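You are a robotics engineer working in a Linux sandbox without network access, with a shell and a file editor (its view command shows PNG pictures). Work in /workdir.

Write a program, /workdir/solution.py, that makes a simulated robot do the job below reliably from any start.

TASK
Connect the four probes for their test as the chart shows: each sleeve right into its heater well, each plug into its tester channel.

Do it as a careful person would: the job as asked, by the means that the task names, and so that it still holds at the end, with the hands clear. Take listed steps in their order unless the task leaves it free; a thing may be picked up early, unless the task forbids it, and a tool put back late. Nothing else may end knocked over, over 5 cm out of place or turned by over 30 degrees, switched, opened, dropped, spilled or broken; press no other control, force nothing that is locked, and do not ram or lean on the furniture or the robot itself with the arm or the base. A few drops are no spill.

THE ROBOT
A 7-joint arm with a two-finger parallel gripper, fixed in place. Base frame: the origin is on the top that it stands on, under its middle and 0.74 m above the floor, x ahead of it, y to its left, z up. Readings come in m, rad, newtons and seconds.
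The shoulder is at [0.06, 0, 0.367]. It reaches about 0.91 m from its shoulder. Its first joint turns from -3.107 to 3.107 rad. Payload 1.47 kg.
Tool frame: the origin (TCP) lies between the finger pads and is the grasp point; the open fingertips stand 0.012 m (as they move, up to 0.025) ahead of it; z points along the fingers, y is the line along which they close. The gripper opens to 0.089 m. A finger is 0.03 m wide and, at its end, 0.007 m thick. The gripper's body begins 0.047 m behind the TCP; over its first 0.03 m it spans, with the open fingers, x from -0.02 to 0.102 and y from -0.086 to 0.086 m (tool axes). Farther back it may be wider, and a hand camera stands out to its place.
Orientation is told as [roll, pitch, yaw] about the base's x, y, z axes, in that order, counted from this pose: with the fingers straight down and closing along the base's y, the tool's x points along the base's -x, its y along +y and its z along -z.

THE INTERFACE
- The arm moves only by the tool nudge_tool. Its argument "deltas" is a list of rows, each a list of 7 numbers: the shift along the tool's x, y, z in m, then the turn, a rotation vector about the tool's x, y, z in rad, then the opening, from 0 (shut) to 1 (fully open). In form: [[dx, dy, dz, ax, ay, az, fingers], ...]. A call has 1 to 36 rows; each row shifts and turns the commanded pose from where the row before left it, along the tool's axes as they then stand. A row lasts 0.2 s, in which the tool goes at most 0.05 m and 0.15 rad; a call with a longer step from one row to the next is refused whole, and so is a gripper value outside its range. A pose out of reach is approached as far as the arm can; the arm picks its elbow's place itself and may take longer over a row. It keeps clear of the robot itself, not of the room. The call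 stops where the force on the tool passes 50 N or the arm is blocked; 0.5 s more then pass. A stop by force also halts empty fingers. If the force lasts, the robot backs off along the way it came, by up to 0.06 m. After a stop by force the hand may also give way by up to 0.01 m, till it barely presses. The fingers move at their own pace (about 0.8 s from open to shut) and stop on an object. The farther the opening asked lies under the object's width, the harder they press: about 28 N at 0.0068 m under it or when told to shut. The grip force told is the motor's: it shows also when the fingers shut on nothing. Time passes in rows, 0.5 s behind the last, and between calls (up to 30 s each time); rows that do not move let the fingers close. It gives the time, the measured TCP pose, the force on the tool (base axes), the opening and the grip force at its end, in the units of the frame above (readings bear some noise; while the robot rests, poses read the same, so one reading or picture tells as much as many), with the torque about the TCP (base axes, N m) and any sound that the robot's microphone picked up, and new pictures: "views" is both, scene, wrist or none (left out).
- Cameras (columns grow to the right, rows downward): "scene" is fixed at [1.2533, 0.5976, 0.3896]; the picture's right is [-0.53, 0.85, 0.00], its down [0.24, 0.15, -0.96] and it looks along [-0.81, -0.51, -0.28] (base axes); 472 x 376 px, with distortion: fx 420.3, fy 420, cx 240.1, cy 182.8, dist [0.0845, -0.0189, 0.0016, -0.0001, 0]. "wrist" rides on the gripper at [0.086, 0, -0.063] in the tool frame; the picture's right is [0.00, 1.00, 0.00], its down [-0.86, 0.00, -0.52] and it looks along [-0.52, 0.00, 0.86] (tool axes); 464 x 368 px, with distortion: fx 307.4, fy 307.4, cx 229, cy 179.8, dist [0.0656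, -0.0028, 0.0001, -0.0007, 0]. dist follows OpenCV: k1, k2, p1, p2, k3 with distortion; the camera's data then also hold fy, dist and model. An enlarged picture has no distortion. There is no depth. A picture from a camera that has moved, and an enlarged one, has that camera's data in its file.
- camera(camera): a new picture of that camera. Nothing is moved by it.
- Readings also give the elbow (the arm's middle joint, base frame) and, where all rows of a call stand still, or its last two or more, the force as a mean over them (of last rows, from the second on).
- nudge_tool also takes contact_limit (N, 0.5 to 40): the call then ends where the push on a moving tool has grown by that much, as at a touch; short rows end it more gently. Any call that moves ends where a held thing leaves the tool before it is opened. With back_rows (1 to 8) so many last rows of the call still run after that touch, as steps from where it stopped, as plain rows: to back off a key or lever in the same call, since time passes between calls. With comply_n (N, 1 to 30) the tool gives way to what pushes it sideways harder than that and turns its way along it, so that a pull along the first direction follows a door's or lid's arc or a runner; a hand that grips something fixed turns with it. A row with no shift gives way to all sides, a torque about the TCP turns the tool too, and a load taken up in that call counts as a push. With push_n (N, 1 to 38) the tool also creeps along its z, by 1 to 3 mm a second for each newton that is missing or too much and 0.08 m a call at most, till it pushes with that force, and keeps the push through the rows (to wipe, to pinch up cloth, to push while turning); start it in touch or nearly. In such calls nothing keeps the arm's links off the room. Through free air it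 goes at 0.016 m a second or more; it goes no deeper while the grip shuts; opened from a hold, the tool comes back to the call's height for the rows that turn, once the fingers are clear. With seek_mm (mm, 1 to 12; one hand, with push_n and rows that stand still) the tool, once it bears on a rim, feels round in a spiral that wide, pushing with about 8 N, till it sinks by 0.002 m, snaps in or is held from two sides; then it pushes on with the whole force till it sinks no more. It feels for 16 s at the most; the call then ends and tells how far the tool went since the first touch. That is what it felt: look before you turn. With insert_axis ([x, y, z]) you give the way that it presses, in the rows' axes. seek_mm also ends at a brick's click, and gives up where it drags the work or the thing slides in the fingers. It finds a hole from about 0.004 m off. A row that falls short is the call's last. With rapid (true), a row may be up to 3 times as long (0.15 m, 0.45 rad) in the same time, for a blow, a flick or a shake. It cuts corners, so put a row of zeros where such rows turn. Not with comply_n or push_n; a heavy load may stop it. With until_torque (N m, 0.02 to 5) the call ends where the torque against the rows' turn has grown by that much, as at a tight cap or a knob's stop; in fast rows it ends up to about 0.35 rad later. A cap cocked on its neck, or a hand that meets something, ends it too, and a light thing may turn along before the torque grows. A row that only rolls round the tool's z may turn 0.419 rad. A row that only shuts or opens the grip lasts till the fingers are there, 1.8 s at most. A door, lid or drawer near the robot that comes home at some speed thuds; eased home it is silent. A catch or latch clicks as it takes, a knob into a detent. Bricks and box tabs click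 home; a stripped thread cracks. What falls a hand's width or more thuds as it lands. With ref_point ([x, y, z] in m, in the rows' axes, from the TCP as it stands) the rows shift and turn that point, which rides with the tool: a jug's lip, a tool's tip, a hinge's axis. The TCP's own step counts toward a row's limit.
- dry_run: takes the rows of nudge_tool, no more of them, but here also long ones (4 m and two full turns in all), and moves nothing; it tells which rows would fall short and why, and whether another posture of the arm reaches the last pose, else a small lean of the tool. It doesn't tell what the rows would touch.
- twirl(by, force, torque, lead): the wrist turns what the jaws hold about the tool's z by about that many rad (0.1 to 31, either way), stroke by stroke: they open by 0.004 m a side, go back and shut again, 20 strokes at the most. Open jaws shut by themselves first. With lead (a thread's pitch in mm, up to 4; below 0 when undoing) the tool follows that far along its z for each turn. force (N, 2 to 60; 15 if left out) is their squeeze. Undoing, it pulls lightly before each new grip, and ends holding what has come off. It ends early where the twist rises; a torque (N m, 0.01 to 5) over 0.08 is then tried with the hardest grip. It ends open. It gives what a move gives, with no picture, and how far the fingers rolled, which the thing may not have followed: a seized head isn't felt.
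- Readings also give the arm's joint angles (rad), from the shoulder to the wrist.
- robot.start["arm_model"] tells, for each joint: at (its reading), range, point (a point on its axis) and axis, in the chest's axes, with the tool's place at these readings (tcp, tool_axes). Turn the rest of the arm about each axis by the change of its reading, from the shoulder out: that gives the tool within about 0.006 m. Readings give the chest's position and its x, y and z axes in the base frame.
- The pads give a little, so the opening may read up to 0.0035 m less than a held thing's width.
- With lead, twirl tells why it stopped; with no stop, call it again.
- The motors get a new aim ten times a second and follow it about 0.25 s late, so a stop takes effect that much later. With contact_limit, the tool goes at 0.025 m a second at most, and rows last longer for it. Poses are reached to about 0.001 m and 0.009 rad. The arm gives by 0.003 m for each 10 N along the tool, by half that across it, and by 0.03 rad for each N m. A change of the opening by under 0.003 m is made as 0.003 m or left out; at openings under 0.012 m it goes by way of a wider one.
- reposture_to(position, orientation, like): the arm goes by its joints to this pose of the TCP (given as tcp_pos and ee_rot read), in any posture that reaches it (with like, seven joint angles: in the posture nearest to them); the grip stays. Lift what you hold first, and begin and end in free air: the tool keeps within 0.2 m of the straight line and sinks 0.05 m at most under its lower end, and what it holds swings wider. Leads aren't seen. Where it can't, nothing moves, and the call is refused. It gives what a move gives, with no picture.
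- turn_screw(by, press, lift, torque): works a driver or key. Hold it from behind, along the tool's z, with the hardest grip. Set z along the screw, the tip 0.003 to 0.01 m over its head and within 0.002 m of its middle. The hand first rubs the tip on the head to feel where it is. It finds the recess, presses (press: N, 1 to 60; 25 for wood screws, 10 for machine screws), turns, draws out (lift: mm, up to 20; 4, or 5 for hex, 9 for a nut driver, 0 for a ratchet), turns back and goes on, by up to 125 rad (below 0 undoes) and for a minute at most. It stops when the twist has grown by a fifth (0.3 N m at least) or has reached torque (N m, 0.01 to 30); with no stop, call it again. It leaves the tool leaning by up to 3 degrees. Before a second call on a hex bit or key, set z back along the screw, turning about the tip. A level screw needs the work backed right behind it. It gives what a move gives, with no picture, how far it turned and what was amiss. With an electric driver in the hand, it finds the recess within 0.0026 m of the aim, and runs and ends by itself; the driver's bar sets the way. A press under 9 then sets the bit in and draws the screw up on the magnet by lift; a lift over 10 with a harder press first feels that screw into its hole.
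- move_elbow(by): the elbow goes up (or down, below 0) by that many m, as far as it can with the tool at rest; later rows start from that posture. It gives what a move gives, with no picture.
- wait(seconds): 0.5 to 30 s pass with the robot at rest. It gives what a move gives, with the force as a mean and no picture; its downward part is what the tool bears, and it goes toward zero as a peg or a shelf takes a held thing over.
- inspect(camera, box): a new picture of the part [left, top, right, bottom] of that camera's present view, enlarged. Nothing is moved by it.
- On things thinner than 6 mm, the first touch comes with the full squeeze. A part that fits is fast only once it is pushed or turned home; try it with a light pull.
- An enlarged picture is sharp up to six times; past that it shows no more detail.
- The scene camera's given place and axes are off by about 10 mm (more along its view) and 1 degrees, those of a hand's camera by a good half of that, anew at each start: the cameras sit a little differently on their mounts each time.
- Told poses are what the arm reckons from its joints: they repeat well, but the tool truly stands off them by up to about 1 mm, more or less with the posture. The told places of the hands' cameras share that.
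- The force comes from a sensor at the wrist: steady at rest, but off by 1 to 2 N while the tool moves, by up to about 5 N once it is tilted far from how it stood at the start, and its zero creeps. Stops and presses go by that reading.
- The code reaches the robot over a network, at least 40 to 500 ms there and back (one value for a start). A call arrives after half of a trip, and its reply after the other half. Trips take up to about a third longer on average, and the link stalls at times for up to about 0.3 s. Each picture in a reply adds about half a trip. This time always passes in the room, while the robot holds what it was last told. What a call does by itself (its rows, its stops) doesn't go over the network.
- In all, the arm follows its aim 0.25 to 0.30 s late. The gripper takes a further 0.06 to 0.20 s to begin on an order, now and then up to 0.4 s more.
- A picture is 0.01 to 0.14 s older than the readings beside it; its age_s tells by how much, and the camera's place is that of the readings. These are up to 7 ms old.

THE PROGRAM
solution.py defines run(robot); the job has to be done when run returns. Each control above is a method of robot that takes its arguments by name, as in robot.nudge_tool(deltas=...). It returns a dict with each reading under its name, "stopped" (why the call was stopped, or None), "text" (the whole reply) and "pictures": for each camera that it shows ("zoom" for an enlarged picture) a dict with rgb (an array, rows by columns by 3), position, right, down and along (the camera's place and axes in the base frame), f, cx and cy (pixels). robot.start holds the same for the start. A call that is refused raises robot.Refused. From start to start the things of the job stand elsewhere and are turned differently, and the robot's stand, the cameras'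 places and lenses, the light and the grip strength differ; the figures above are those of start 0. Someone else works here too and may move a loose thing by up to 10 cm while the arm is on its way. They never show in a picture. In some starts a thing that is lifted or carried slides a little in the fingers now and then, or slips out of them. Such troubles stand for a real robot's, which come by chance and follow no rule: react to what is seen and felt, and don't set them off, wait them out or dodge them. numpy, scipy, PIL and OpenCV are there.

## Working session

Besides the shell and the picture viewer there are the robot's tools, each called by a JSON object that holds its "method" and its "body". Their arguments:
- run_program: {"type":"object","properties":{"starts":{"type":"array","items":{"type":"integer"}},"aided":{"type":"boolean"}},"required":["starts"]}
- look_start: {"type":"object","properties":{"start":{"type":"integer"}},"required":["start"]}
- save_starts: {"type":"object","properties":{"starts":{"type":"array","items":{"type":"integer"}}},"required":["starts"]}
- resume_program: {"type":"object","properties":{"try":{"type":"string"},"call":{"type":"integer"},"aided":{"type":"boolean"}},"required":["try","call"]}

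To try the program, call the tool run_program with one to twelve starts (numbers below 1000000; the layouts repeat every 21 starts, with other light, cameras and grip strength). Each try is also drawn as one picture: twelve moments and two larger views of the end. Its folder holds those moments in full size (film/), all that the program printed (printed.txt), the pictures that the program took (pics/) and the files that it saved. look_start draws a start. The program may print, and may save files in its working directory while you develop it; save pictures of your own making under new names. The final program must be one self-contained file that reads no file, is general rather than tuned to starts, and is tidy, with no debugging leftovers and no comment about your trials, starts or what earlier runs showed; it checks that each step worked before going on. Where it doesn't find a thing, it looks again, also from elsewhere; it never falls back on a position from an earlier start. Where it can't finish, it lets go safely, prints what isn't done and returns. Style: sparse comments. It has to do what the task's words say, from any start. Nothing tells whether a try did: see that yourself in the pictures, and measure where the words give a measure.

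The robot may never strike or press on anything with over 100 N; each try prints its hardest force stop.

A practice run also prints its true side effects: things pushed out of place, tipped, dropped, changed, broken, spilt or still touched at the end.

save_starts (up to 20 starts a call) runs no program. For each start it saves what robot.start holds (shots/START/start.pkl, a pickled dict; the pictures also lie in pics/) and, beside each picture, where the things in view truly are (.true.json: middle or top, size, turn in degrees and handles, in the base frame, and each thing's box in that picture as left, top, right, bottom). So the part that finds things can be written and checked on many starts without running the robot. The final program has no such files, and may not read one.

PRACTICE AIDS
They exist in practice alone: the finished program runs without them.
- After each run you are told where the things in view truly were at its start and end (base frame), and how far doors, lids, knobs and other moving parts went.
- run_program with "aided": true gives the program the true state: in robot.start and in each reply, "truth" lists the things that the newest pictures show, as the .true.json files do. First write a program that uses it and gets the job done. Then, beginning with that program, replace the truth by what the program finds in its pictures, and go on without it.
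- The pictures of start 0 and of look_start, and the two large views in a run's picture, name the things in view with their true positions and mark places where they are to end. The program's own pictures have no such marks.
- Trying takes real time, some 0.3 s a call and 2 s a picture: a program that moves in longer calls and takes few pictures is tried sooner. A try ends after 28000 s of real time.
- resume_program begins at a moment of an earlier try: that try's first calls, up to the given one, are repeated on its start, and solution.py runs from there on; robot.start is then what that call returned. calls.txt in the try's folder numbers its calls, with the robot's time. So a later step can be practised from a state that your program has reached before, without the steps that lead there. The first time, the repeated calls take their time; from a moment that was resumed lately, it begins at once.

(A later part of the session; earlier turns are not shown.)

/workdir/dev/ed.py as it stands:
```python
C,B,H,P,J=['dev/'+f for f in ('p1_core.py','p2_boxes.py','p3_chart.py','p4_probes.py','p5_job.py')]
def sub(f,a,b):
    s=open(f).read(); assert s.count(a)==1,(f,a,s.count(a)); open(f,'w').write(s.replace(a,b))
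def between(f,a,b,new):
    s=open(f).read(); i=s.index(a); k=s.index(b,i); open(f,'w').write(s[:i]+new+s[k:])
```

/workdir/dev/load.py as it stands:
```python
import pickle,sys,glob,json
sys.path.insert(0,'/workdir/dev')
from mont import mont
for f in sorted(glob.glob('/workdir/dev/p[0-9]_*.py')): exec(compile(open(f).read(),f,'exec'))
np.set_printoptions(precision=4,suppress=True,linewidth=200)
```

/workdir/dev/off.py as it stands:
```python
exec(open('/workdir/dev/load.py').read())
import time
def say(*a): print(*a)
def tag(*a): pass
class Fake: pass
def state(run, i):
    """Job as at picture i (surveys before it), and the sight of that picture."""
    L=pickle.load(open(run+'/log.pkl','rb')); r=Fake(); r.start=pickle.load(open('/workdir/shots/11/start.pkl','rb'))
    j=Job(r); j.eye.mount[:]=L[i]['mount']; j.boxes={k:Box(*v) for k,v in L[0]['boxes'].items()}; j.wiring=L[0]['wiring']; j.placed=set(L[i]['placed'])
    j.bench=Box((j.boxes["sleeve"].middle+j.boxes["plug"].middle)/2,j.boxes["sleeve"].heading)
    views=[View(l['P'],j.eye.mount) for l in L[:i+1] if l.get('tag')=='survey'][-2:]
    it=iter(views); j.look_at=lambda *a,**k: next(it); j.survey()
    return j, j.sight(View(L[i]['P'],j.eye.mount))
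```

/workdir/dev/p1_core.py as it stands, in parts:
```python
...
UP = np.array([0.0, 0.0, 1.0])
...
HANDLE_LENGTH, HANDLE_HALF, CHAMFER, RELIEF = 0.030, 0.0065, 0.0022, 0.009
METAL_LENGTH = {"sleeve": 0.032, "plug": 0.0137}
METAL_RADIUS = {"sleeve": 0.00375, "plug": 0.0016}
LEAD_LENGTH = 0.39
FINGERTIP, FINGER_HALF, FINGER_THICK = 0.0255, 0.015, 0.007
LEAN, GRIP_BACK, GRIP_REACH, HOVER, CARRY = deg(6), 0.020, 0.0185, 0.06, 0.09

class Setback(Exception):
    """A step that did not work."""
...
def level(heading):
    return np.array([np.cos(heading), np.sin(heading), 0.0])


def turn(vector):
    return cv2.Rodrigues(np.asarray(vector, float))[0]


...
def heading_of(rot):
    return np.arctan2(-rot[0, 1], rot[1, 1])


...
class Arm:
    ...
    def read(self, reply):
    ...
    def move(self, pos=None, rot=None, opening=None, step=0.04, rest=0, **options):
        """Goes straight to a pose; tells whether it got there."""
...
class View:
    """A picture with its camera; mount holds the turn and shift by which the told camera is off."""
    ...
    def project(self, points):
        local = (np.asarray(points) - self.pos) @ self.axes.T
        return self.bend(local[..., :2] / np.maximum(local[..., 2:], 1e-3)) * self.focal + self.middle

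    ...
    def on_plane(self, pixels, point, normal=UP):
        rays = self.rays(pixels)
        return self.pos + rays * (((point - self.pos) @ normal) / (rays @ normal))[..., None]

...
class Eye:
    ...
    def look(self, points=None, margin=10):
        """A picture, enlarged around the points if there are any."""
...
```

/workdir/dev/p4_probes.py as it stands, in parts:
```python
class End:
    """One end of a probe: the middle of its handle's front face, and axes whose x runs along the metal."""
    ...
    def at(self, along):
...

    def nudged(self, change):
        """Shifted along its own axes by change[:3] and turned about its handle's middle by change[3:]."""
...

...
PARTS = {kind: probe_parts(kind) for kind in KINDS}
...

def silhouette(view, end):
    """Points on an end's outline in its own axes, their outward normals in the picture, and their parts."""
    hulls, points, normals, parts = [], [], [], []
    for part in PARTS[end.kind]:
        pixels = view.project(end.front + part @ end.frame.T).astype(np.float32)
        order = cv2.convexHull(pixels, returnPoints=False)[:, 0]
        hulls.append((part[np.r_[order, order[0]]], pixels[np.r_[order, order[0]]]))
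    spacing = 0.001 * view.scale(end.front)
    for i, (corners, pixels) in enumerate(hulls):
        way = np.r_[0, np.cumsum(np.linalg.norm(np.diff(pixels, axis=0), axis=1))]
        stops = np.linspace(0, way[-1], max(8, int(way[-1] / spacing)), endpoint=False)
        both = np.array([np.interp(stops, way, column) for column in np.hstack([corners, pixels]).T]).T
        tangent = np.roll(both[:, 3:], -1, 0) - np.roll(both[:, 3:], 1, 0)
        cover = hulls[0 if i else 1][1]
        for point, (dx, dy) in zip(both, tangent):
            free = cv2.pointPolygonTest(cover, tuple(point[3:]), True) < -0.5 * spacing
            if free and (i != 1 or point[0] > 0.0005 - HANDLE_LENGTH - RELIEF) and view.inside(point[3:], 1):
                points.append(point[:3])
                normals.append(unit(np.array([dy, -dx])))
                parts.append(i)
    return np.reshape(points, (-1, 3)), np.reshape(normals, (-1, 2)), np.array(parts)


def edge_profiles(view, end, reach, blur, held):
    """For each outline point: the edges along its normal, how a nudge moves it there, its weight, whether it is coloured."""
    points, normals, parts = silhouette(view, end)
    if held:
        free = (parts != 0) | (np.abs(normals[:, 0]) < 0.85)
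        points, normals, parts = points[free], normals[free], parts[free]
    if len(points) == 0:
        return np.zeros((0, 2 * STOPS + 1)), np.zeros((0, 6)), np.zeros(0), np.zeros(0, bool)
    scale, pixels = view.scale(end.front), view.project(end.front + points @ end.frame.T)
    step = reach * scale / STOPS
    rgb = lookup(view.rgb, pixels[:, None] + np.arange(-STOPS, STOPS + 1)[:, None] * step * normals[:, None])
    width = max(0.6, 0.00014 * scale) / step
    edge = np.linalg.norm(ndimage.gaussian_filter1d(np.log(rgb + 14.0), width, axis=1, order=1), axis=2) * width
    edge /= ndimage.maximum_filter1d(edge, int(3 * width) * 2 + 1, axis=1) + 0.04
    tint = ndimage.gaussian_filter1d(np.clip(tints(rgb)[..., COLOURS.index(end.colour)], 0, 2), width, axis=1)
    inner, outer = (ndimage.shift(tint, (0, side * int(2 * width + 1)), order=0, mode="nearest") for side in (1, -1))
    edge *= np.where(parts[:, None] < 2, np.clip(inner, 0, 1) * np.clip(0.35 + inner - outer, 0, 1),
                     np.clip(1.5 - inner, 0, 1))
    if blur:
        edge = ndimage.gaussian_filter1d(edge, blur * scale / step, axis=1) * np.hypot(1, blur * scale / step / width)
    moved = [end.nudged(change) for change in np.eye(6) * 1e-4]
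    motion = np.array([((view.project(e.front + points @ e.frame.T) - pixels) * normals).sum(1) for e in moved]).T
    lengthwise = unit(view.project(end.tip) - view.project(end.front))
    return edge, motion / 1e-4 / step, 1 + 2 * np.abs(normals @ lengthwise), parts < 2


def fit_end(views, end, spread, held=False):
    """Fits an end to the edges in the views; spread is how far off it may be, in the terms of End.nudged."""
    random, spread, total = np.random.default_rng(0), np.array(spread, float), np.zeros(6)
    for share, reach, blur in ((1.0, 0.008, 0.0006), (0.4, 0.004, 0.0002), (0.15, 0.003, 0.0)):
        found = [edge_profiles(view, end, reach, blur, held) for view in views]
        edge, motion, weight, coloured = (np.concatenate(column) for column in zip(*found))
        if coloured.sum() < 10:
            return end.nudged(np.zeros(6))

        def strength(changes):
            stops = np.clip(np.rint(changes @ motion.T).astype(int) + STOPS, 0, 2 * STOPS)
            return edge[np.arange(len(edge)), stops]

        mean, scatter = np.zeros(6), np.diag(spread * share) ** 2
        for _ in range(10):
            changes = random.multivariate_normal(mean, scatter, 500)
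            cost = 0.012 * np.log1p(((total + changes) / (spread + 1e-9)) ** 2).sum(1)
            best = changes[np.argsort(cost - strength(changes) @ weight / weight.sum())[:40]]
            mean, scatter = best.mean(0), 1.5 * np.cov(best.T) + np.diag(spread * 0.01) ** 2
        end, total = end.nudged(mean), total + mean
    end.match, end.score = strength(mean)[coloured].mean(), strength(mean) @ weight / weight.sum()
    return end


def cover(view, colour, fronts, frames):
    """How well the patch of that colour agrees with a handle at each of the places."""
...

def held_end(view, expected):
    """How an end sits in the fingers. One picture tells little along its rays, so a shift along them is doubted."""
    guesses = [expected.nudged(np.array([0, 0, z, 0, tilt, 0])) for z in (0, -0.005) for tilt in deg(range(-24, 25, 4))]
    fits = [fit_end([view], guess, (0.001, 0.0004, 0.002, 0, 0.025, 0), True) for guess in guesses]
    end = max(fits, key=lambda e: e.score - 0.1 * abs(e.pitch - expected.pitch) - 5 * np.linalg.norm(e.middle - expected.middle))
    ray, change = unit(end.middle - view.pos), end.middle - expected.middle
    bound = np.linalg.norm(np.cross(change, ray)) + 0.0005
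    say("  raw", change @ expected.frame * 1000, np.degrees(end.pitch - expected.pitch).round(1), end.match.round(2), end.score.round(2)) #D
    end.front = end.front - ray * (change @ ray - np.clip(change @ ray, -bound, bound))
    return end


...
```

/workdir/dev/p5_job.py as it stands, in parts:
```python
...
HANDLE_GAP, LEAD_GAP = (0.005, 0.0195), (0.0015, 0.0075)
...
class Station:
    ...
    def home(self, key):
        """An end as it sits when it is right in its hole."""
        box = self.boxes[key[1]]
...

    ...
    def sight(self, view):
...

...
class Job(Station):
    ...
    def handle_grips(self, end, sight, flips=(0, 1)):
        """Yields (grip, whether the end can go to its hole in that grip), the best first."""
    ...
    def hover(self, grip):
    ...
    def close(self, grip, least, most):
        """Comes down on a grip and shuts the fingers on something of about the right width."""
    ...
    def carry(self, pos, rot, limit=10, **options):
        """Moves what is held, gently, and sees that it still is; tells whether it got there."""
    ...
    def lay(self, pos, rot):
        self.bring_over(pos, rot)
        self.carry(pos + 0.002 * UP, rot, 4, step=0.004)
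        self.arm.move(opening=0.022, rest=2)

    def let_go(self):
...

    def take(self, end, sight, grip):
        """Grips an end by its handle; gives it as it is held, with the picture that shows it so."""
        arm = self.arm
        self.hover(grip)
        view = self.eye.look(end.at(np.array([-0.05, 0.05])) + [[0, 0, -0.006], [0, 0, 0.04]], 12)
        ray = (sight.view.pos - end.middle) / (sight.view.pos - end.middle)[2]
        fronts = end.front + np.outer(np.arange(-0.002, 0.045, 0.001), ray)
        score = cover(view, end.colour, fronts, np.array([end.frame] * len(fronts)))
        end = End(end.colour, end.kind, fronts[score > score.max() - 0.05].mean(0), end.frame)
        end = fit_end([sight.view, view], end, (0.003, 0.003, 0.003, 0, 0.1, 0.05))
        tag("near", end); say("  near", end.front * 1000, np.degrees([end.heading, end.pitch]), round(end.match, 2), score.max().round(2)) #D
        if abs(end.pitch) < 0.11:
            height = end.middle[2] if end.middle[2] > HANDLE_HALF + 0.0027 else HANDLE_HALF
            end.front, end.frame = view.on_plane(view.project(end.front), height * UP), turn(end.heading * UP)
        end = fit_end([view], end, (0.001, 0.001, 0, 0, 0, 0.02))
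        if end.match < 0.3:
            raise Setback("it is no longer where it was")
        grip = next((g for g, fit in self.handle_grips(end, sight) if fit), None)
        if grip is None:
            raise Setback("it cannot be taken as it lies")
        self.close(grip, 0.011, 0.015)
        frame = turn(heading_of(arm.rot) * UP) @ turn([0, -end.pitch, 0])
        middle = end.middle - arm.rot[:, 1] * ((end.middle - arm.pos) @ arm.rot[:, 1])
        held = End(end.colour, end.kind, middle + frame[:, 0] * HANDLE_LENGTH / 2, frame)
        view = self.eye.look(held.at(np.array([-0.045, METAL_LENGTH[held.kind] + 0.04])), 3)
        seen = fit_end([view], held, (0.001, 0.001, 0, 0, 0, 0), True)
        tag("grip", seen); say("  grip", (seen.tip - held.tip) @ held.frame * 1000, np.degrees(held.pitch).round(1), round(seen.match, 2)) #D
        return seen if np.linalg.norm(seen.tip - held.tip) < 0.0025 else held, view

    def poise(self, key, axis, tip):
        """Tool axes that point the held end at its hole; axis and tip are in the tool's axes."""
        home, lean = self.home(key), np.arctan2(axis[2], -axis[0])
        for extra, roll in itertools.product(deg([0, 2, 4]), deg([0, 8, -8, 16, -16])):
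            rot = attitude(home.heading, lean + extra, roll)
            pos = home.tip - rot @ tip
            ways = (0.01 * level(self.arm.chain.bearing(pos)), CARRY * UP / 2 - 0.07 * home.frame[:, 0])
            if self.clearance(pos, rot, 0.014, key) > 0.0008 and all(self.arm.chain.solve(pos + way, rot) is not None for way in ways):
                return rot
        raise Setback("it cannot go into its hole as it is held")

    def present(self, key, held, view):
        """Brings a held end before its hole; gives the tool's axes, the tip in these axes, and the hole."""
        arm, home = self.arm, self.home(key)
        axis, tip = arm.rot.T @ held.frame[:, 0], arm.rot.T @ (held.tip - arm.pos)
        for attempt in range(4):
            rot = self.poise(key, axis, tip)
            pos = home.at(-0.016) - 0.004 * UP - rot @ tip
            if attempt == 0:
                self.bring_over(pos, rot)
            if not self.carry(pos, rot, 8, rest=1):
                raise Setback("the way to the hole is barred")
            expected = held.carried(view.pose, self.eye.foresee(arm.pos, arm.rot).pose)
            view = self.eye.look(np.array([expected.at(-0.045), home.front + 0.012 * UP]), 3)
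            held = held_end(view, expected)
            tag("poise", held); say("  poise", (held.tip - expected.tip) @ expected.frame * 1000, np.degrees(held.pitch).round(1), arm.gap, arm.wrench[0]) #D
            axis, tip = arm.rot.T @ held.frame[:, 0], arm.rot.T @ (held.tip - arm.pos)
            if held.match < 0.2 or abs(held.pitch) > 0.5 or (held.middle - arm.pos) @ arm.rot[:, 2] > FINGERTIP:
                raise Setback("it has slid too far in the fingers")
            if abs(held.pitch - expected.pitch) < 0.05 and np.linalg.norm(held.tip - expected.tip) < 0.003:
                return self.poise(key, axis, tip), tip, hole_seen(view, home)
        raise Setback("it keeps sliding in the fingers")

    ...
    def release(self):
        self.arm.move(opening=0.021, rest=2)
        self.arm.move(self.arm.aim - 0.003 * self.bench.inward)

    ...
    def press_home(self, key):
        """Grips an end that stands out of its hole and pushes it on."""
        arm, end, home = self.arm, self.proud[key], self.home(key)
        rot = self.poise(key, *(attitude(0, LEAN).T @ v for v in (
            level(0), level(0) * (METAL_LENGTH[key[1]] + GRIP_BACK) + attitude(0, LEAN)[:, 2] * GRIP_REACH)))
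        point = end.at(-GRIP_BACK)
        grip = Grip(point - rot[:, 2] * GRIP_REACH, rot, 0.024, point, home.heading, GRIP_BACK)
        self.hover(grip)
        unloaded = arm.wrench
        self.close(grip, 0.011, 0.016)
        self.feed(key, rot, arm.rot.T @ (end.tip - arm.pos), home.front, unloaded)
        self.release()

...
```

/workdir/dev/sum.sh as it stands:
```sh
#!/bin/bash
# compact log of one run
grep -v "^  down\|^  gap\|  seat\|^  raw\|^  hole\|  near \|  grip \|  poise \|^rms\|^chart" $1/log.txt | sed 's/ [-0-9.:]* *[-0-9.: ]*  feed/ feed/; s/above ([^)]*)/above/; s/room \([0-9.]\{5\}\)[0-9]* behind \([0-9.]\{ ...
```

```bash
cd /workdir; python3 dev/show.py runs/029_start214 "[46,49,56,63,64,65,66,67,68,69,71,72,86,87,88,106]" 4 0.75; sed -n '/== 657s/,/== 797s/p' runs/029_start214/log.txt | cut -c1-250;  sed -n '/== 904s/,/== 938s/p' runs/029_start214/log.txt | cut -c1-250
```

```text
== 657s red plug 1  call 418
 [63]  above ('red', 'plug') plug [392.9 202.0] 171 0.69 (0.0281, 0.027, 0.02, 0.0, 0.0) True
 [64]  near [393.4 202.0 9.3] [170.6 -4.2] 0.69 1.0
  down [ 0.402  0.581 -0.186] None [-0.5  0.2  0.1]
  gap 0.0133
 [65]  grip [-3.6 0.4 0.0] 0.0 0.36
  raw [-0.4 2.2 -0.1] -5.7 0.76 0.72
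 [66]  poise [-0.6 2.2 -2.9] -5.5 0.0133 [-0.8  0.4  0. ]
  raw [0.2 1.1 0.6] -0.1 0.74 0.7
 [67]  poise [0.2 1.1 0.5] -0.4 0.0133 [-0.8  0.4  0.3]
  hole [-0.1  0.   0.1] 0.3
 -2.3:0 -1.5:2 -1.1:4 -0.7:7 0.1:9  feed [0.711 0.528] NOSNAP 
 [68]  short [1.0 -4.2 0.8] [-0.8 1.3 0.2] stopped in row 3: it sank and bears again, or is held from t
  seek [0.3 -2.0 0.2] stopped in row 3: it sank and bears again, or is held from two sides; 
 2.1:-5 2.1:-2 2.1:2 2.1:4 2.1:7 2.3:10  feed [0.438 0.14 ] NOSNAP 
 [69]  short [0.6 -9.4 -0.3] [3.3 -5.8 -0.3] None
  short [0.7 -4.9 1.4] [2.4 -16.2 6.4] None
  short [0.4 -4.0 1.7] [2.3 -22.0 10.0] None
  short [0.1 -4.6 4.9] [7.3 8.3 -1.5] None
  seek [0.2 -4.6 1.0] None
 4.6:28  feed [0.3 1.0] NOSNAP 
 [70]  short [0.3 -5.5 -0.5] [-1.1 0.6 0.1] stopped in row 3: it sank and bears again, or is held from t
  seek [0.4 -2.8 0.8] stopped in row 3: it sank and bears again, or is held from two sides; 
 2.8:-3 2.7:2 2.8:5 2.8:7 2.7:10  feed [0.467 0.706] NOSNAP 
 [71]  short [0.3 -9.3 -0.5] [2.3 -10.5 1.2] None
  short [0.0 2.2 -25.5] [-2.6 3.3 5.5] stopped in row 2: the force on the tool changed by as much a
  SETBACK its lead is caught
 [72]  seat green plug [-0.363  0.178  0.016] 0.68 1.0
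 [73] [74]loose bs(640,178,20) yp(365,120,-174) bp(210,134,157) ys(763,151,-21) rp(413,18,-103)
== 797s red plug 2  call 496
== 904s yellow sleeve 0  call 560
 [86]  above ('yellow', 'sleeve') sleeve [764.5 204.1] -23 0.52 (0.0281, 0.027, 0.02, 0.0, 0.0) True
 [87]  near [763.5 202.6 8.8] [-25.9 -2.2] 0.4 1.0
  down [ 0.502  0.056 -0.028] None [-0.5 -0.1  0.5]
  gap 0.018
  SETBACK the fingers did not close on it
 [88]  seat red sleeve [0.209 0.309 0.267] 0.76 1.0
 [88]  seat green sleeve [0.258 0.033 0.059] 0.77 1.0
 [89] [90]loose bp(210,133,159) bs(640,177,18) yp(362,120,-175) ys(762,149,-26)
== 938s yellow sleeve 1  call 580
```

View /tmp/m.png

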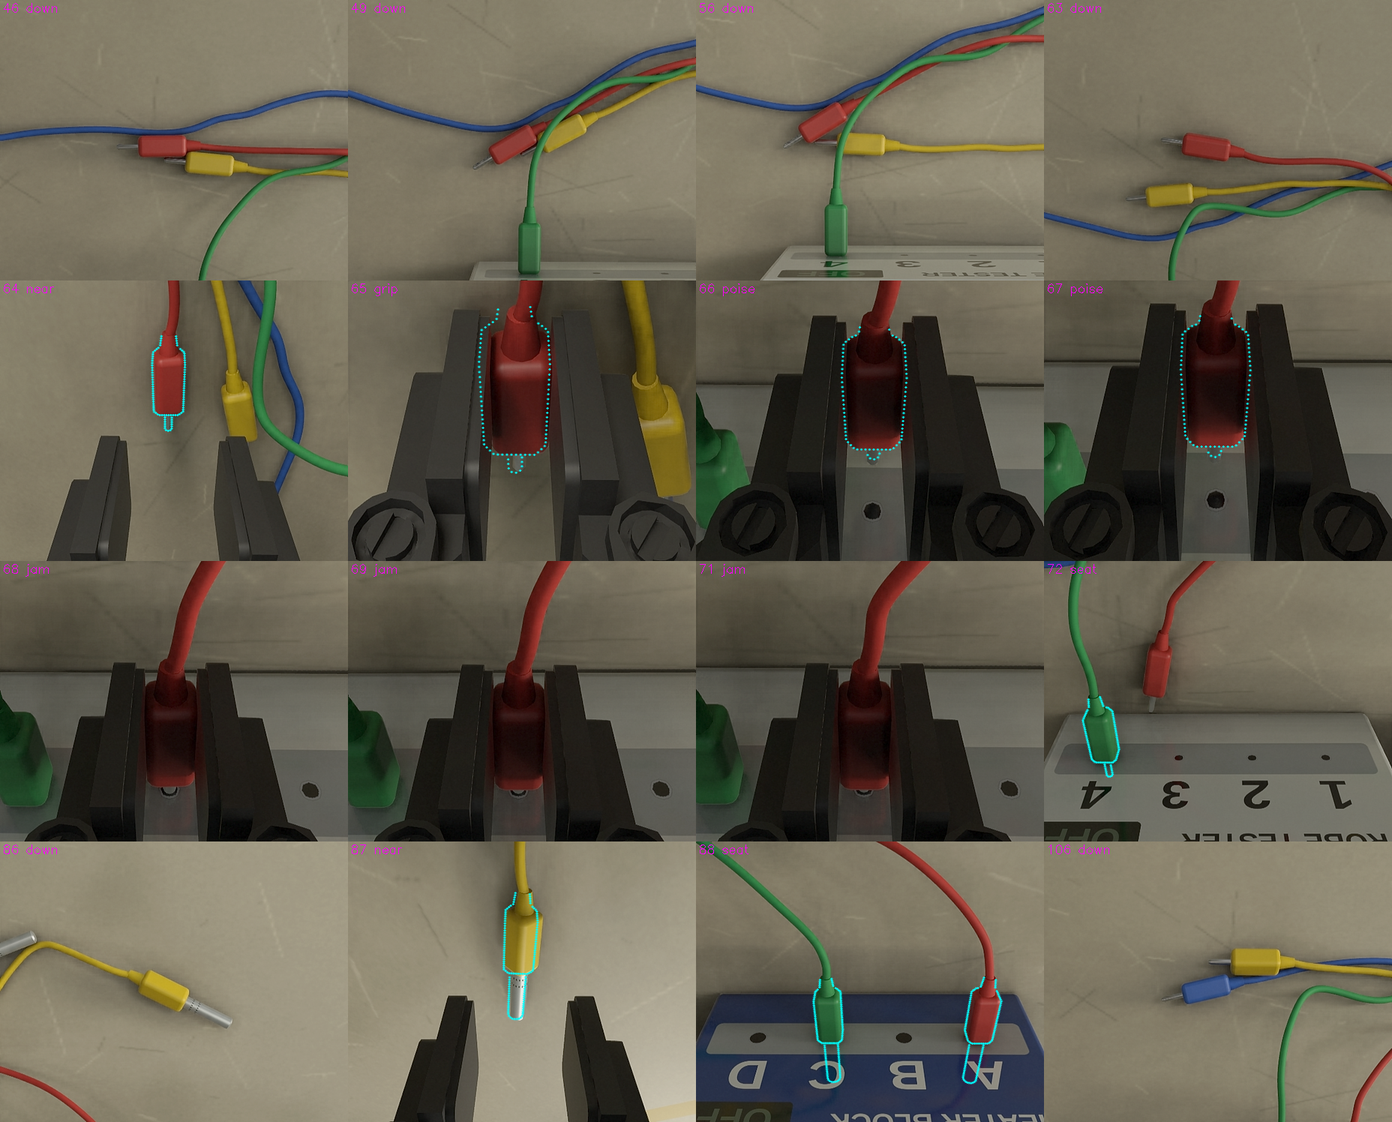

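```bash
cd /workdir; cat runs/0{17,18,22,29}_*/log.txt | grep "^  gap" | awk '{printf "%.3f\n",$2}' | sort | uniq -c | tr '\n' ';'; echo; python3 - <<'EOF'
import glob,re
n=0
for r in sorted(glob.glob('runs/017_*')+glob.glob('runs/018_*')+glob.glob('runs/022_*')+glob.glob('runs/029_*')):
    T=open(r+'/log.txt').read()
    for blk in T.split('== ')[1:]:
        if ' feed ' in blk: n+=1
        if 'NOSNAP' in blk:
            print(r[5:],blk.split('\n')[0]); 
            for l in blk.split('\n'):
                if re.search(r'  near |  grip |  poise |feed|  gap',l): print('     ',l[-150:])
print(n)
EOF
```

```text
      4 0.000;      3 0.002;     72 0.003;     42 0.004;    486 0.013;     44 0.014;      1 0.015;      1 0.017;     16 0.018;
017_start0 1106s red sleeve 9  call 692
       [127]< [1.0 -1.4 -0.6] tilt 90 >  near [655.3 203.6 8.8] [131.8 -4.1] 0.43 1.0
        gap 0.0132
       [128]< [6.0 -0.3 -2.8] tilt 89 >  grip [-3.9 0.6 0.0] 0.0 0.51
       [129]< [4.0 1.2 -2.6] tilt 90 >  poise [1.8 0.1 -0.6] -0.8 0.0132 [0.3 0.3 0.5]
       -4.1:0 -4.1:2 -4.0:4 -4.1:6 -4.1:8 -4.1:10  feed [-0.051  0.326] NOSNAP 
       15.2:-4 14.9:-0 15.0:3 15.7:6 16.1:8 16.9:11 27.0:4  feed [0.3 4.0] snap 
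017_start1 989s blue plug 0 PROUD call 563
        gap 0.0132
       10.4:-0 10.7:4 11.7:7 14.2:8 14.2:11 14.2:15 14.2:19 14.3:22 14.3:27  feed [-0.381  0.24 ] NOSNAP 
017_start4 1043s yellow sleeve 6  call 613
       [127]< [-0.1 2.8 0.2] tilt 88 >  near [709.5 239.4 7.9] [-12.2 -5.9] 0.71 0.93
        gap 0.0132
       [128]< [3.3 3.6 -2.5] tilt 87 >  grip [-2.3 -2.7 0.0] 0.0 0.2
       [129]< [3.1 -0.0 -2.2] tilt 87 >  poise [-0.0 2.9 -4.8] -7.4 0.0132 [-0.6 -0.9 -1.5]
       [130]< [2.9 -0.4 -2.4] tilt 95 >  poise [0.6 0.4 3.4] 4.5 0.0132 [-0.6 -0.9 -1.6]
       [131]< [2.3 -0.0 -1.8] tilt 90 >  poise [1.4 1.2 -0.7] -0.1 0.0132 [-0.7 -1.1 -1.6]
       -2.8:0 -2.8:1 -2.8:3 -2.8:5 -2.8:7 -2.8:10  feed [ 0.288 -0.47 ] NOSNAP 
       16.1:-2 16.2:2 16.5:7 17.1:9 17.4:11 18.0:14 25.4:9 29.0:9  feed [0.3 1.7] snap 
022_start13 392s blue plug 0  call 257
       [47]< [0.4 -1.0 -2.3] tilt 90 >  near [355.0 189.4 9.1] [146.5 -1.2] 0.61 1.0
        gap 0.0128
       [48]< [3.1 -0.8 -2.4] tilt 90 >  grip [-2.4 0.4 0.0] 0.0 0.41
       [49]< [4.7 0.8 -3.1] tilt 93 >  poise [1.2 -0.6 1.7] 4.3 0.0133 [ 0.4  0.2 -0.5]
       [50]< [3.3 0.8 -2.8] tilt 90 >  poise [1.1 -1.2 0.2] 4.6 0.0133 [ 0.1 -0.2  0. ]
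       -3.4:0 -3.2:3 -3.2:4 -3.1:8 -3.2:11  feed [-0.278  0.306] NOSNAP 
       5.0:-3 4.9:2 5.4:6 6.3:10 10.5:8  feed [0.7 5.5] snap 
022_start15 962s yellow plug 0 PROUD call 577
        gap 0.0133
       11.2:0 11.3:5 12.1:7 14.6:9 14.6:13 14.6:16 14.7:20 14.7:25  feed [ 0.624 -0.15 ] NOSNAP 
022_start5 468s red sleeve 0  call 280
       [53]< [0.0 -0.3 -1.1] tilt 90 >  near [735.3 84.8 8.1] [-30.3 -4.6] 0.49 1.0
        gap 0.0131
       [54]< [3.8 -0.8 -2.3] tilt 90 >  grip [-2.3 -0.4 0.0] 0.0 0.49
       [55]< [3.1 -2.1 -2.3] tilt 91 >  poise [1.7 1.1 -0.1] 0.3 0.0131 [-0.9 -0.3 -0.3]
       -2.6:0 -2.6:2 -2.7:4 -2.6:6 -2.6:8  feed [ 0.196 -0.195] NOSNAP 
       9.1:-1 9.1:3 9.7:5 15.6:3 15.6:6 15.6:10 16.2:12 17.0:14 18.4:15 18.6:18 29.8:9  feed [0.0 3.6] snap 
029_start211 463s yellow plug 0  call 289
       [49]  near [284.4 249.2 6.4] [-176.3 -1.1] 0.75 1.0
        gap 0.0131
       [50]  grip [-0.9 0.3 0.0] 0.0 0.74
       [51]  poise [-1.4 0.9 -0.7] -2.5 0.0131 [ 0.5  0.  -0.1]
       -1.3:0 -0.7:2 -0.3:4 2.2:4 3.0:6 5.2:6 5.7:9 5.7:12 5.8:16 6.1:20 6.2:23 6.4:27 6.9:31  feed [0.5 -1.0] NOSNAP 
029_start214 657s red plug 1  call 418
       [64]  near [393.4 202.0 9.3] [170.6 -4.2] 0.69 1.0
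        gap 0.0133
       [65]  grip [-3.6 0.4 0.0] 0.0 0.36
       [66]  poise [-0.6 2.2 -2.9] -5.5 0.0133 [-0.8  0.4  0. ]
       [67]  poise [0.2 1.1 0.5] -0.4 0.0133 [-0.8  0.4  0.3]
       -2.3:0 -1.5:2 -1.1:4 -0.7:7 0.1:9  feed [0.711 0.528] NOSNAP 
       2.1:-5 2.1:-2 2.1:2 2.1:4 2.1:7 2.3:10  feed [0.438 0.14 ] NOSNAP 
       4.6:28  feed [0.3 1.0] NOSNAP 
       2.8:-3 2.7:2 2.8:5 2.8:7 2.7:10  feed [0.467 0.706] NOSNAP 
386
```

```bash
cd /workdir; cat > dev/mkgrip.py <<'EOF'
exec(open('/workdir/dev/off.py').read())
out=[]
for run in sorted(glob.glob('runs/017_*')+glob.glob('runs/018_*')+glob.glob('runs/022_*')+glob.glob('runs/029_start214')):
    L=pickle.load(open(run+'/log.pkl','rb'))
    for i,l in enumerate(L):
        if l.get('tag')=='grip' and L[i-1].get('tag')=='near':
            e=L[i-1]['ends'][0]; t=[t for t in (l['truth'] or []) if e[0] in t['name'] and e[1] in t['name']]
            if t or i==65: out.append(dict(run=run,i=i,near=L[i-1]['P'],grip=l['P'],mount=l['mount'],end=e,p=l['p'],R=l['R'],gap=l['gap'],old=l['ends'][0],truth=t[0] if t else None))
pickle.dump(out,open('/tmp/grips.pkl','wb')); print(len(out), out[0]['truth'])
EOF
python3 dev/mkgrip.py
python3 - <<'EOF'
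exec(open('/workdir/dev/ed.py').read())
sub(P,"def held_end(",'''def lying_end(above, near, end):
    """An end where two pictures show it; one that is found about flat on the table is taken to be so."""
    ray = (above.pos - end.middle) / (above.pos - end.middle)[2]
    fronts = end.front + np.outer(np.arange(-0.002, 0.045, 0.001), ray)
    score = cover(near, end.colour, fronts, np.array([end.frame] * len(fronts)))
    end = End(end.colour, end.kind, fronts[score > score.max() - 0.05].mean(0), end.frame)
    end = fit_end([above, near], end, (0.003, 0.003, 0.003, 0, 0.1, 0.05))
    tag("near", end); say("  near", end.front * 1000, np.degrees([end.heading, end.pitch]), round(end.match, 2), score.max().round(2)) #D
    if abs(end.pitch) < 0.11:
        height = end.middle[2] if end.middle[2] > HANDLE_HALF + 0.0027 else HANDLE_HALF
        end.front, end.frame = near.on_plane(near.project(end.front), height * UP), turn(end.heading * UP)
    return fit_end([near], end, (0.001, 0.001, 0, 0, 0, 0.02))


def gripped_end(near, view, end, pos, rot):
    """An end seen from near, as it sits in the fingers that have shut on it; the two pictures settle its height."""
    heights = end.middle[2] + np.array([-0.003, -0.0015, 0, 0.0015, 0.003])
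    options = []
    for height, pitch in [(HANDLE_HALF, 0)] + [(z, end.pitch) for z in heights if z > HANDLE_HALF + 0.001]:
        middle = near.on_plane(near.project(end.middle), height * UP)
        middle = middle - rot[:, 1] * ((middle - pos) @ rot[:, 1])
        frame = turn(heading_of(rot) * UP) @ turn([0, -pitch, 0])
        guess = End(end.colour, end.kind, middle + frame[:, 0] * HANDLE_LENGTH / 2, frame)
        fit = fit_end([view], guess, (0.001, 0.001, 0, 0, 0, 0), True)
        doubt = 60 * abs((fit.middle - middle) @ frame[:, 0]) + 20 * abs(height - end.middle[2]) + 0.04 * bool(options)
        OPT.append((height, fit.score, (fit.middle - middle) @ frame[:, 0], end.middle[2], fit, guess)) #D
        options.append((fit.score - doubt, fit if np.linalg.norm(fit.middle - middle) < 0.0025 else guess))
    return max(options, key=lambda option: option[0])[1]


def held_end(''')
EOF
cat > dev/tgrip.py <<'EOF'
exec(open('/workdir/dev/off.py').read())
from multiprocessing import Pool
G=pickle.load(open('/tmp/grips.pkl','rb')); OPT=[]
def work(g):
    OPT.clear(); near,view=View(g['near'],g['mount']),View(g['grip'],g['mount']); end=End(*g['end']); raw=(end.middle[2],end.pitch)
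    if abs(end.pitch) < 0.11:
        height = end.middle[2] if end.middle[2] > HANDLE_HALF + 0.0027 else HANDLE_HALF
        end.front, end.frame = near.on_plane(near.project(end.front), height * UP), turn(end.heading * UP)
    end=fit_end([near], end, (0.001, 0.001, 0, 0, 0, 0.02))
    new=gripped_end(near,view,end,g['p'],g['R'])
    def err(e): return (np.array(g['truth']['centre'])-e.at((METAL_LENGTH[e.kind]-HANDLE_LENGTH)/2))@e.frame*1000 if g['truth'] else np.zeros(3)
    return err(End(*g['old'])),err(new),[(h,s,d,z,err(f),err(gs)) for h,s,d,z,f,gs in OPT],raw
with Pool(2) as p: R=p.map(work,G)
pickle.dump(R,open('/tmp/gripres.pkl','wb'))
np.set_printoptions(precision=1)
for name,k in (('old',0),('new',1)):
    E=np.array([r[k] for r in R]); print(name,'mean',E.mean(0),'std',E.std(0),'>1.5 in z',(np.abs(E[:,2])>1.5).sum(),'>2',(np.abs(E[:,2])>2).sum())
for g,r in zip(G,R):
    if max(abs(r[0][2]),abs(r[1][2]))>1.5 or not g['truth']: print(g['run'][5:],g['i'],g['end'][1],g['truth'] and (g['truth']['centre'][2],g['truth']['tilt']),'raw %.1f %.0f'%(r[3][0]*1000,np.degrees(r[3][1])),r[0],r[1],' '.join('%.1f:%.2f/%.1f'%(o[0]*1000,o[1],o[2]*1000) for o in r[2]))
EOF
time python3 dev/tgrip.py
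```

```text
289 {'name': 'green probe sleeve', 'centre': [0.722, 0.099, 0.007], 'size': [0.013, 0.013, 0.062], 'yaw': -45.0, 'tilt': 89, 'foot_top_z': [0.0, 0.014]}
old mean [ 0.2 -0.1  0.4] std [1.4 1.  0.6] >1.5 in z 8 >2 8
new mean [ 0.1 -0.2  0.5] std [1.2 0.9 0.2] >1.5 in z 0 >2 0
017_start0 128 sleeve (0.007, 89) raw 9.8 -4 [ 6.  -0.3 -2.8] [ 0.3 -0.4  0.5] 6.5:0.63/-0.8 8.3:0.48/-2.6 9.8:0.44/-3.9 11.3:0.25/-1.7 12.8:0.22/-2.2
017_start4 115 sleeve (0.007, 90) raw 10.7 -4 [ 5.5  5.2 -3.7] [-2.3  1.1  0.5] 6.5:0.48/0.3 7.7:0.41/-1.3 9.2:0.34/-3.6 10.7:0.25/-4.3 12.2:0.17/-0.8 13.7:0.16/0.3
017_start4 121 sleeve (0.008, 90) raw 11.7 -2 [ 7.   5.  -3.7] [ 1.6  1.4 -0.7] 6.5:0.47/2.7 8.7:0.38/-0.4 10.2:0.34/-2.6 11.7:0.29/-3.5 13.2:0.27/-5.2 14.7:0.14/-0.3
017_start4 128 sleeve (0.007, 87) raw 9.5 -6 [ 3.3  3.6 -2.5] [-2.2  1.6  0.5] 6.5:0.33/0.9 8.0:0.30/-0.8 9.5:0.29/-2.3 11.0:0.24/-4.1 12.5:0.16/-0.4
017_start5 47 sleeve (0.007, 90) raw 9.3 -4 [ 3.2 -0.4 -2.3] [-1.2 -1.4  0.5] 6.5:0.52/0.9 7.8:0.44/-0.2 9.3:0.41/-1.6 10.8:0.42/-3.0 12.3:0.36/-4.4
022_start13 48 plug (0.007, 90) raw 9.4 -1 [ 3.1 -0.8 -2.4] [-1.7 -0.7  0.5] 6.5:0.67/0.2 7.9:0.53/-1.1 9.4:0.45/-2.4 10.9:0.41/-3.7 12.4:0.18/-1.1
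022_start4 137 sleeve (0.007, 90) raw 10.6 -5 [ 4.1  4.1 -3.6] [0.8 0.3 0.5] 6.5:0.55/-1.5 7.6:0.43/-2.7 9.1:0.33/-4.2 10.6:0.22/-1.6 12.1:0.19/0.6 13.6:0.19/0.1
022_start5 54 sleeve (0.007, 90) raw 9.3 -5 [ 3.8 -0.8 -2.3] [-1.  -0.7  0.5] 6.5:0.55/0.6 7.8:0.54/-0.6 9.3:0.50/-2.3 10.8:0.40/-3.6 12.3:0.39/-4.9
029_start214 65 plug None raw 10.4 -4 [0. 0. 0.] [0. 0. 0.] 6.5:0.67/-0.1 8.9:0.53/-2.4 10.4:0.40/-3.6 11.9:0.24/-1.3 13.4:0.21/-1.7
real	0m11.898s
user	0m22.351s
sys	0m0.606s
```

```bash
cd /workdir; python3 - <<'EOF'
exec(open('dev/ed.py').read())
between(J,"    def take(","    def poise(",'''    def take(self, end, sight, grip):
        """Grips an end by its handle; gives it as it is held, with the picture that shows it so."""
        arm = self.arm
        self.hover(grip)
        near = self.eye.look(end.at(np.array([-0.05, 0.05])) + [[0, 0, -0.006], [0, 0, 0.04]], 12)
        end = lying_end(sight.view, near, end)
        if end.match < 0.3:
            raise Setback("it is no longer where it was")
        grip = next((g for g, fit in self.handle_grips(end, sight) if fit), None)
        if grip is None:
            raise Setback("it cannot be taken as it lies")
        self.close(grip, 0.011, HANDLE_GAP[1])
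        ahead = np.array([GRIP_BACK - 0.045, GRIP_BACK + METAL_LENGTH[end.kind] + 0.04])
        view = self.eye.look(grip.point + np.outer(ahead, level(grip.heading)), 3)
        held = gripped_end(near, view, end, arm)
        tag("grip", held); say("  grip", (held.middle - end.middle) @ held.frame * 1000, np.degrees(held.pitch).round(1), round(held.match, 2)) #D
        return held, view

''')
between(P,"def gripped_end(","def held_end(",'''def gripped_end(near, view, end, arm):
    """An end seen from near, as it sits in the fingers that have shut on it; the two pictures settle its height."""
    lowest, options = HANDLE_HALF if arm.gap < EDGEWISE else arm.gap / 2, []
    heights = end.middle[2] + np.array([-0.003, -0.0015, 0, 0.0015, 0.003])
    for height, pitch in [(lowest, 0)] + [(z, end.pitch) for z in heights if z > HANDLE_HALF + 0.001]:
        middle = near.on_plane(near.project(end.middle), height * UP)
        middle = middle - arm.rot[:, 1] * ((middle - arm.pos) @ arm.rot[:, 1])
        frame = turn(heading_of(arm.rot) * UP) @ turn([0, -pitch, 0])
        guess = End(end.colour, end.kind, middle + frame[:, 0] * HANDLE_LENGTH / 2, frame)
        fit = fit_end([view], guess, (0.001, 0.001, 0, 0, 0, 0), arm.gap)
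        doubt = 60 * abs((fit.middle - middle) @ frame[:, 0]) + 20 * abs(height - end.middle[2]) + 0.04 * bool(options)
        options.append((fit.score - doubt, fit if np.linalg.norm(fit.middle - middle) < 0.0025 else guess))
    return max(options, key=lambda option: option[0])[1]


''')
sub(P,"def held_end(view, expected):","def held_end(view, expected, gap):")
sub(P,"(0.001, 0.0004, 0.002, 0, 0.025, 0), True)","(0.001, 0.0004, 0.002, 0, 0.025, 0), gap)")
sub(J,"held = held_end(view, expected)","held = held_end(view, expected, arm.gap)")
sub(P,"def silhouette(view, end):","def silhouette(view, end, roll=0.0):")
sub(P,'''    for part in PARTS[end.kind]:
        pixels''','''    for part in PARTS[end.kind]:
        part = part @ turn([roll, 0, 0])
        pixels''')
sub(P,"def edge_profiles(view, end, reach, blur, held):","def edge_profiles(view, end, reach, blur, gap):")
sub(P,'''silhouette(view, end)
    if held:''','''silhouette(view, end, np.pi / 4 * (gap >= EDGEWISE))
    if gap:''')
sub(P,'''def fit_end(views, end, spread, held=False):
    """Fits an end to the edges in the views; spread is how far off it may be, in the terms of End.nudged."""''','''def fit_end(views, end, spread, gap=0.0):
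    """Fits an end to the edges in the views.

    spread is how far off it may be, in the terms of End.nudged; gap is that of the fingers if they hold it.
    """''')
sub(P,"edge_profiles(view, end, reach, blur, held) for","edge_profiles(view, end, reach, blur, gap) for")
sub(C,"LEAD_LENGTH = 0.39\n","LEAD_LENGTH = 0.39\nEDGEWISE = 0.016  # A wider grip holds the square handle by two opposite edges.\n")
sub(J,"self.arm.move(opening=0.021, rest=2)","self.arm.move(opening=self.arm.gap + 0.008, rest=2)")
sub(J,'''        self.carry(pos + 0.002 * UP, rot, 4, step=0.004)
        self.arm.move(opening=0.022, rest=2)''','''        self.carry(pos + 0.002 * UP, rot, 4, step=0.004)
        self.arm.move(opening=max(0.022, self.arm.gap + 0.008), rest=2)''')
sub(J,"            arm.move(opening=0.022, rest=2)\n        arm.move(raised","            arm.move(opening=max(0.022, arm.gap + 0.008), rest=2)\n        arm.move(raised")
sub(J,"self.close(grip, 0.011, 0.016)","self.close(grip, 0.011, HANDLE_GAP[1])")
sub(J,"rot, 0.024, point, home.heading","rot, 0.026, point, home.heading")
EOF
grep -n "seat yellow sleeve" runs/029_start219/log.txt; sed -n '/== .* yellow sleeve 0/,$p' runs/029_start219/log.txt | grep -A14 "== .*yellow sleeve" | tail -16 | cut -c1-260; cat runs/0{22,29}_*/log.txt | grep "  seat" | sed 's/.*seat [a-z]* //; s/\[ */ /' | awk '{printf "%s %.1f\n",$1,int($2*2.5+100.5)/2.5-40}' | sort -k1,1 -k2,2n | uniq -c | tr '\n' ';'
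```

```text
99: [61]  seat yellow sleeve [-1.2 0.2 0.1] 0.81 1.0
128: [75]  seat yellow sleeve [-0.9 0.2 0.4] 0.83 1.0
147: [83]  seat yellow sleeve [-1.0 0.3 0.1] 0.83 1.0
--
== 536s yellow sleeve 0  call 329
 [57]  above ('yellow', 'sleeve') sleeve [730.3 145.7] 3 0.77 (0.0281, 0.027, 0.02, 0.0, 0.0) True
 [58]  near [730.3 146.2 6.7] [3.1 -0.9] 0.63 0.88
  down [ 0.138  0.347 -0.128] None [-0.3  0.2  0.1]
  gap 0.0132
 [59]  grip [-0.556  0.437  0.   ] 0.0 0.32
  raw [-0.385  0.201 -0.151] -0.2 0.72 0.76
 [60]  poise [-0.386  0.201 -0.288] -0.1 0.0132 [-0.1  0.2  0. ]
  hole [-0.3  0.   0.1] 0.3
 -2.8:0 -0.3:0 1.6:-0 3.9:0 5.2:1 9.9:-0 12.5:2 14.0:5 19.4:3 20.0:6 20.9:9 21.4:12 21.8:15 31.3:7  feed [ 0.378 -0.137] snap 
 [61]  seat red sleeve [0.135 0.08  0.023] 0.76 1.0
 [61]  seat green sleeve [ 0.374  0.198 -0.03 ] 0.75 0.99
 [61]  seat yellow sleeve [-1.2 0.2 0.1] 0.81 1.0
 [62] [63]loose bp(218,214,-171) bs(663,282,11) yp(271,113,169)
== 608s yellow plug 0  call 374
      1 plug -5.6;      1 plug -2.4;      1 plug -2.0;      9 plug -0.8;      3 plug -0.4;     35 plug 0.0;    197 plug 0.4;     90 plug 0.8;     11 plug 1.2;      2 plug 1.6;      1 sleeve -15.2;      8 sleeve -1.2;     22 sleeve -0.8;     15 sleeve -0.4;    119 sleeve 0.0;    205 sleeve 0.4;     65 sleeve 0.8;     10 sleeve 1.2;      2 sleeve 1.6;
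```

```bash
cd /workdir; grep -h -B1 "lead is caught" runs/0{17,18,22,29}_*/log.txt | grep short | cut -c1-110; grep -c "lead is caught" runs/0{17,18,22,29}_*/log.txt | grep -v ":0" | tr '\n' ' '; sed -n '/== .*green sleeve 0/,/SETBACK/p' runs/029_start221/log.txt | head -12 | cut -c1-200; cat runs/0{17,18,22,29}_*/log.txt | grep SETBACK | sed 's/.*SETBACK//' | sort | uniq -c
```

```text
  short [17.5 -65.7 -2.1] [0.9 -2.1 -1.3] stopped in row 8: the force on the tool changed by as much a
  short [5.2 -11.1 -2.2] [1.3 -4.1 -2.0] stopped in row 15: the force on the tool changed by as much 
  short [-1.7 -4.0 -2.2] [-2.1 -4.8 -2.0] None
  short [-1.0 -5.6 -2.3] [-0.3 -6.2 -3.2] None
  short [16.0 -40.4 -0.4] [0.2 -2.7 -0.7] stopped in row 7: the force on the tool changed by as much a
  short [-0.9 -6.0 -1.7] [-0.3 -7.6 -3.6] None
  short [27.3 -15.5 -1.8] [1.4 -6.3 -2.3] stopped in row 5: the force on the tool changed by as much a
  short [-3.4 -5.1 -22.3] [0.5 -5.3 -3.8] stopped in row 5: the force on the tool changed by as much a
  short [14.8 -27.8 -0.3] [-0.4  0.4 -0.2] stopped in row 5: the force on the tool changed by as much a
  short [0.0 2.2 -25.5] [-2.6 3.3 5.5] stopped in row 2: the force on the tool changed by as much a
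  short [-3.7 -17.8 -3.4] [0.6 -3.9 -1.8] stopped in row 4: the force on the tool changed by as much a
runs/017_start1/log.txt:1 runs/017_start13/log.txt:1 runs/018_start11/log.txt:1 runs/022_start11/log.txt:1 runs/022_start15/log.txt:1 runs/022_start32/log.txt:1 runs/029_start210/log.txt:2 runs/029_start214/log.txt:2 runs/029_start221/log.txt:1 == 407s green sleeve 0  call 295
 [49]  above ('green', 'sleeve') sleeve [656.8 59.0] 0 0.64 (0.0303, 0.027, 0.02, 0.0, 0.0) False
  landing [0.671 0.086 0.   ] [-10.0 0.0] room 0.0339079223493839 behind 0.02
  landing [0.656 0.085 0.   ] [-15.0 -15.0] room 0.03319508681406889 behind 0.02
  shift [0.648 0.089 0.032] -10.0 0.02 0.0 0.0317
  down [ 0.042 -0.556 -0.428] None [ 0.3 -0.1  0.1]
  gap 0.0131
  short [-3.7 -17.8 -3.4] [0.6 -3.9 -1.8] stopped in row 4: the force on the tool changed by as much a
  SETBACK its lead is caught
      1  it cannot go into its hole as it is held
     32  it is no longer where it was
      1  it slipped out of the fingers
     11  its lead is caught
     24  no free place to lay it down
     44  no part of the probe can be gripped
      2  something is in the fingers' way
      4  the arm did not get there
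     15  the fingers did not close on it
      1  the fingers hold something else
```

```bash
cd /workdir; dev/sum.sh runs/029_start214 170 | grep -v landing | tail -62 | head -56 | cut -c1-150 | grep -v "^ -\?[0-9]*,"
```

```text
 [180]  above sleeve [673.7 292.9] -1 0.49 (0.0281, 0.027, 0.02, 0.0, 0.0) True
  SETBACK the fingers did not close on it
 [183] [184]loose ys(673,242,-1)
== 1909s yellow sleeve 12  call 1134
 [185]  above sleeve [675.2 297.2] 4 0.52 (0.0281, 0.027, 0.02, 0.0, 0.0) True
  shift [0.671 0.277 0.027] -176.0 0.02 0.0 0.0267
 [186] [187]loose ys(692,221,-11)
== 1951s yellow sleeve 13  call 1154
 [188]  above sleeve [692.4 274.3] -11 0.49 (0.0281, 0.027, 0.02, 0.0, 0.0) True
  stroke [0.0 27.0 -6.5] [-0.0 -1.0 -0.0] touch [-0.1 0.7 2.1]
 [189] [190]loose ys(709,165,-47)
== 2028s yellow sleeve 14  call 1209
 [191]  above sleeve [711.1 218.3] -43 0.52 (0.0281, 0.027, 0.02, 0.0, 0.0) True
  SETBACK it is no longer where it was
 [194] [195]loose ys(710,164,-47)
== 2053s yellow sleeve 15  call 1226
 [196]  above sleeve [711.0 218.5] -43 0.52 (0.0281, 0.027, 0.02, 0.0, 0.0) True
 [197]  lead [0.665 0.257 0.007] -36.0 0.06
  shift [0.619 0.28  0.024] -36.0 0.06009204806546291 0.0 0.0245
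 [198] [199]loose ys(681,208,-24)
== 2094s yellow sleeve 16  call 1248
 [200]  above sleeve [682.3 262.5] -22 0.53 (0.0281, 0.027, 0.02, 0.0, 0.0) True
  shift [0.608 0.276 0.028] -22.0 0.02 0.0 0.0281
 [201] [202]loose ys(646,239,2)
== 2134s yellow sleeve 17  call 1267
 [203]  above sleeve [646.1 293.4] 6 0.53 (0.0281, 0.027, 0.02, 0.0, 0.0) True
  stroke [-0.0 -27.0 -6.5] [0.0 1.0 -0.0] touch [0.8 0.4 1.8]
 [204] [205]loose
== 2199s yellow sleeve 18  call 1317
 [206]  lead [0.6   0.317 0.007] 51.0 0.165
  shift [0.496 0.275 0.024] -129.0 0.164777316229066 0.0 0.0245
 [207] [208]loose
== 2239s yellow sleeve 19  call 1337
 [209]  lead [0.527 0.35  0.007] 93.0 0.155
  shift [0.388 0.279 0.024] 93.0 0.15511809105233682 0.0 0.0245
 [210] [211]loose
== 2286s yellow sleeve 20  call 1358
 [212]  lead [0.382 0.351 0.007] 120.0 0.146
  shift [0.36  0.29  0.024] 120.0 0.14621352008106336 0.0 0.0245
 [213] [214]loose
== 2329s yellow sleeve 21  call 1379
 [215]  lead [0.361 0.352 0.007] 119.0 0.138
  shift [0.357 0.289 0.024] 119.0 0.13755925745090247 0.0 0.0245
 [216] [217]loose
== 2370s yellow sleeve 22  call 1399
 [218]  lead [0.36  0.351 0.007] 119.0 0.139
  shift [0.39  0.301 0.024] 119.0 0.13887333099800936 0.0 0.0245
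 [219] [220]loose
== 2414s yellow sleeve 23  call 1421
 [221]  lead [0.389 0.349 0.007] 124.0 0.152
  shift [0.354 0.253 0.024] 124.0 0.15188526917438777 0.0 0.0245
 [222] [223]loose
== 2457s yellow sleeve 24  call 1441
 [224]  lead [0.316 0.29  0.007] 81.0 0.178
```

```bash
cd /workdir; python3 dev/show.py runs/029_start214 "[192,203,204,205,207,208,210,211,216,219,222,225]" 4 0.8
```

```text
(no output)
```

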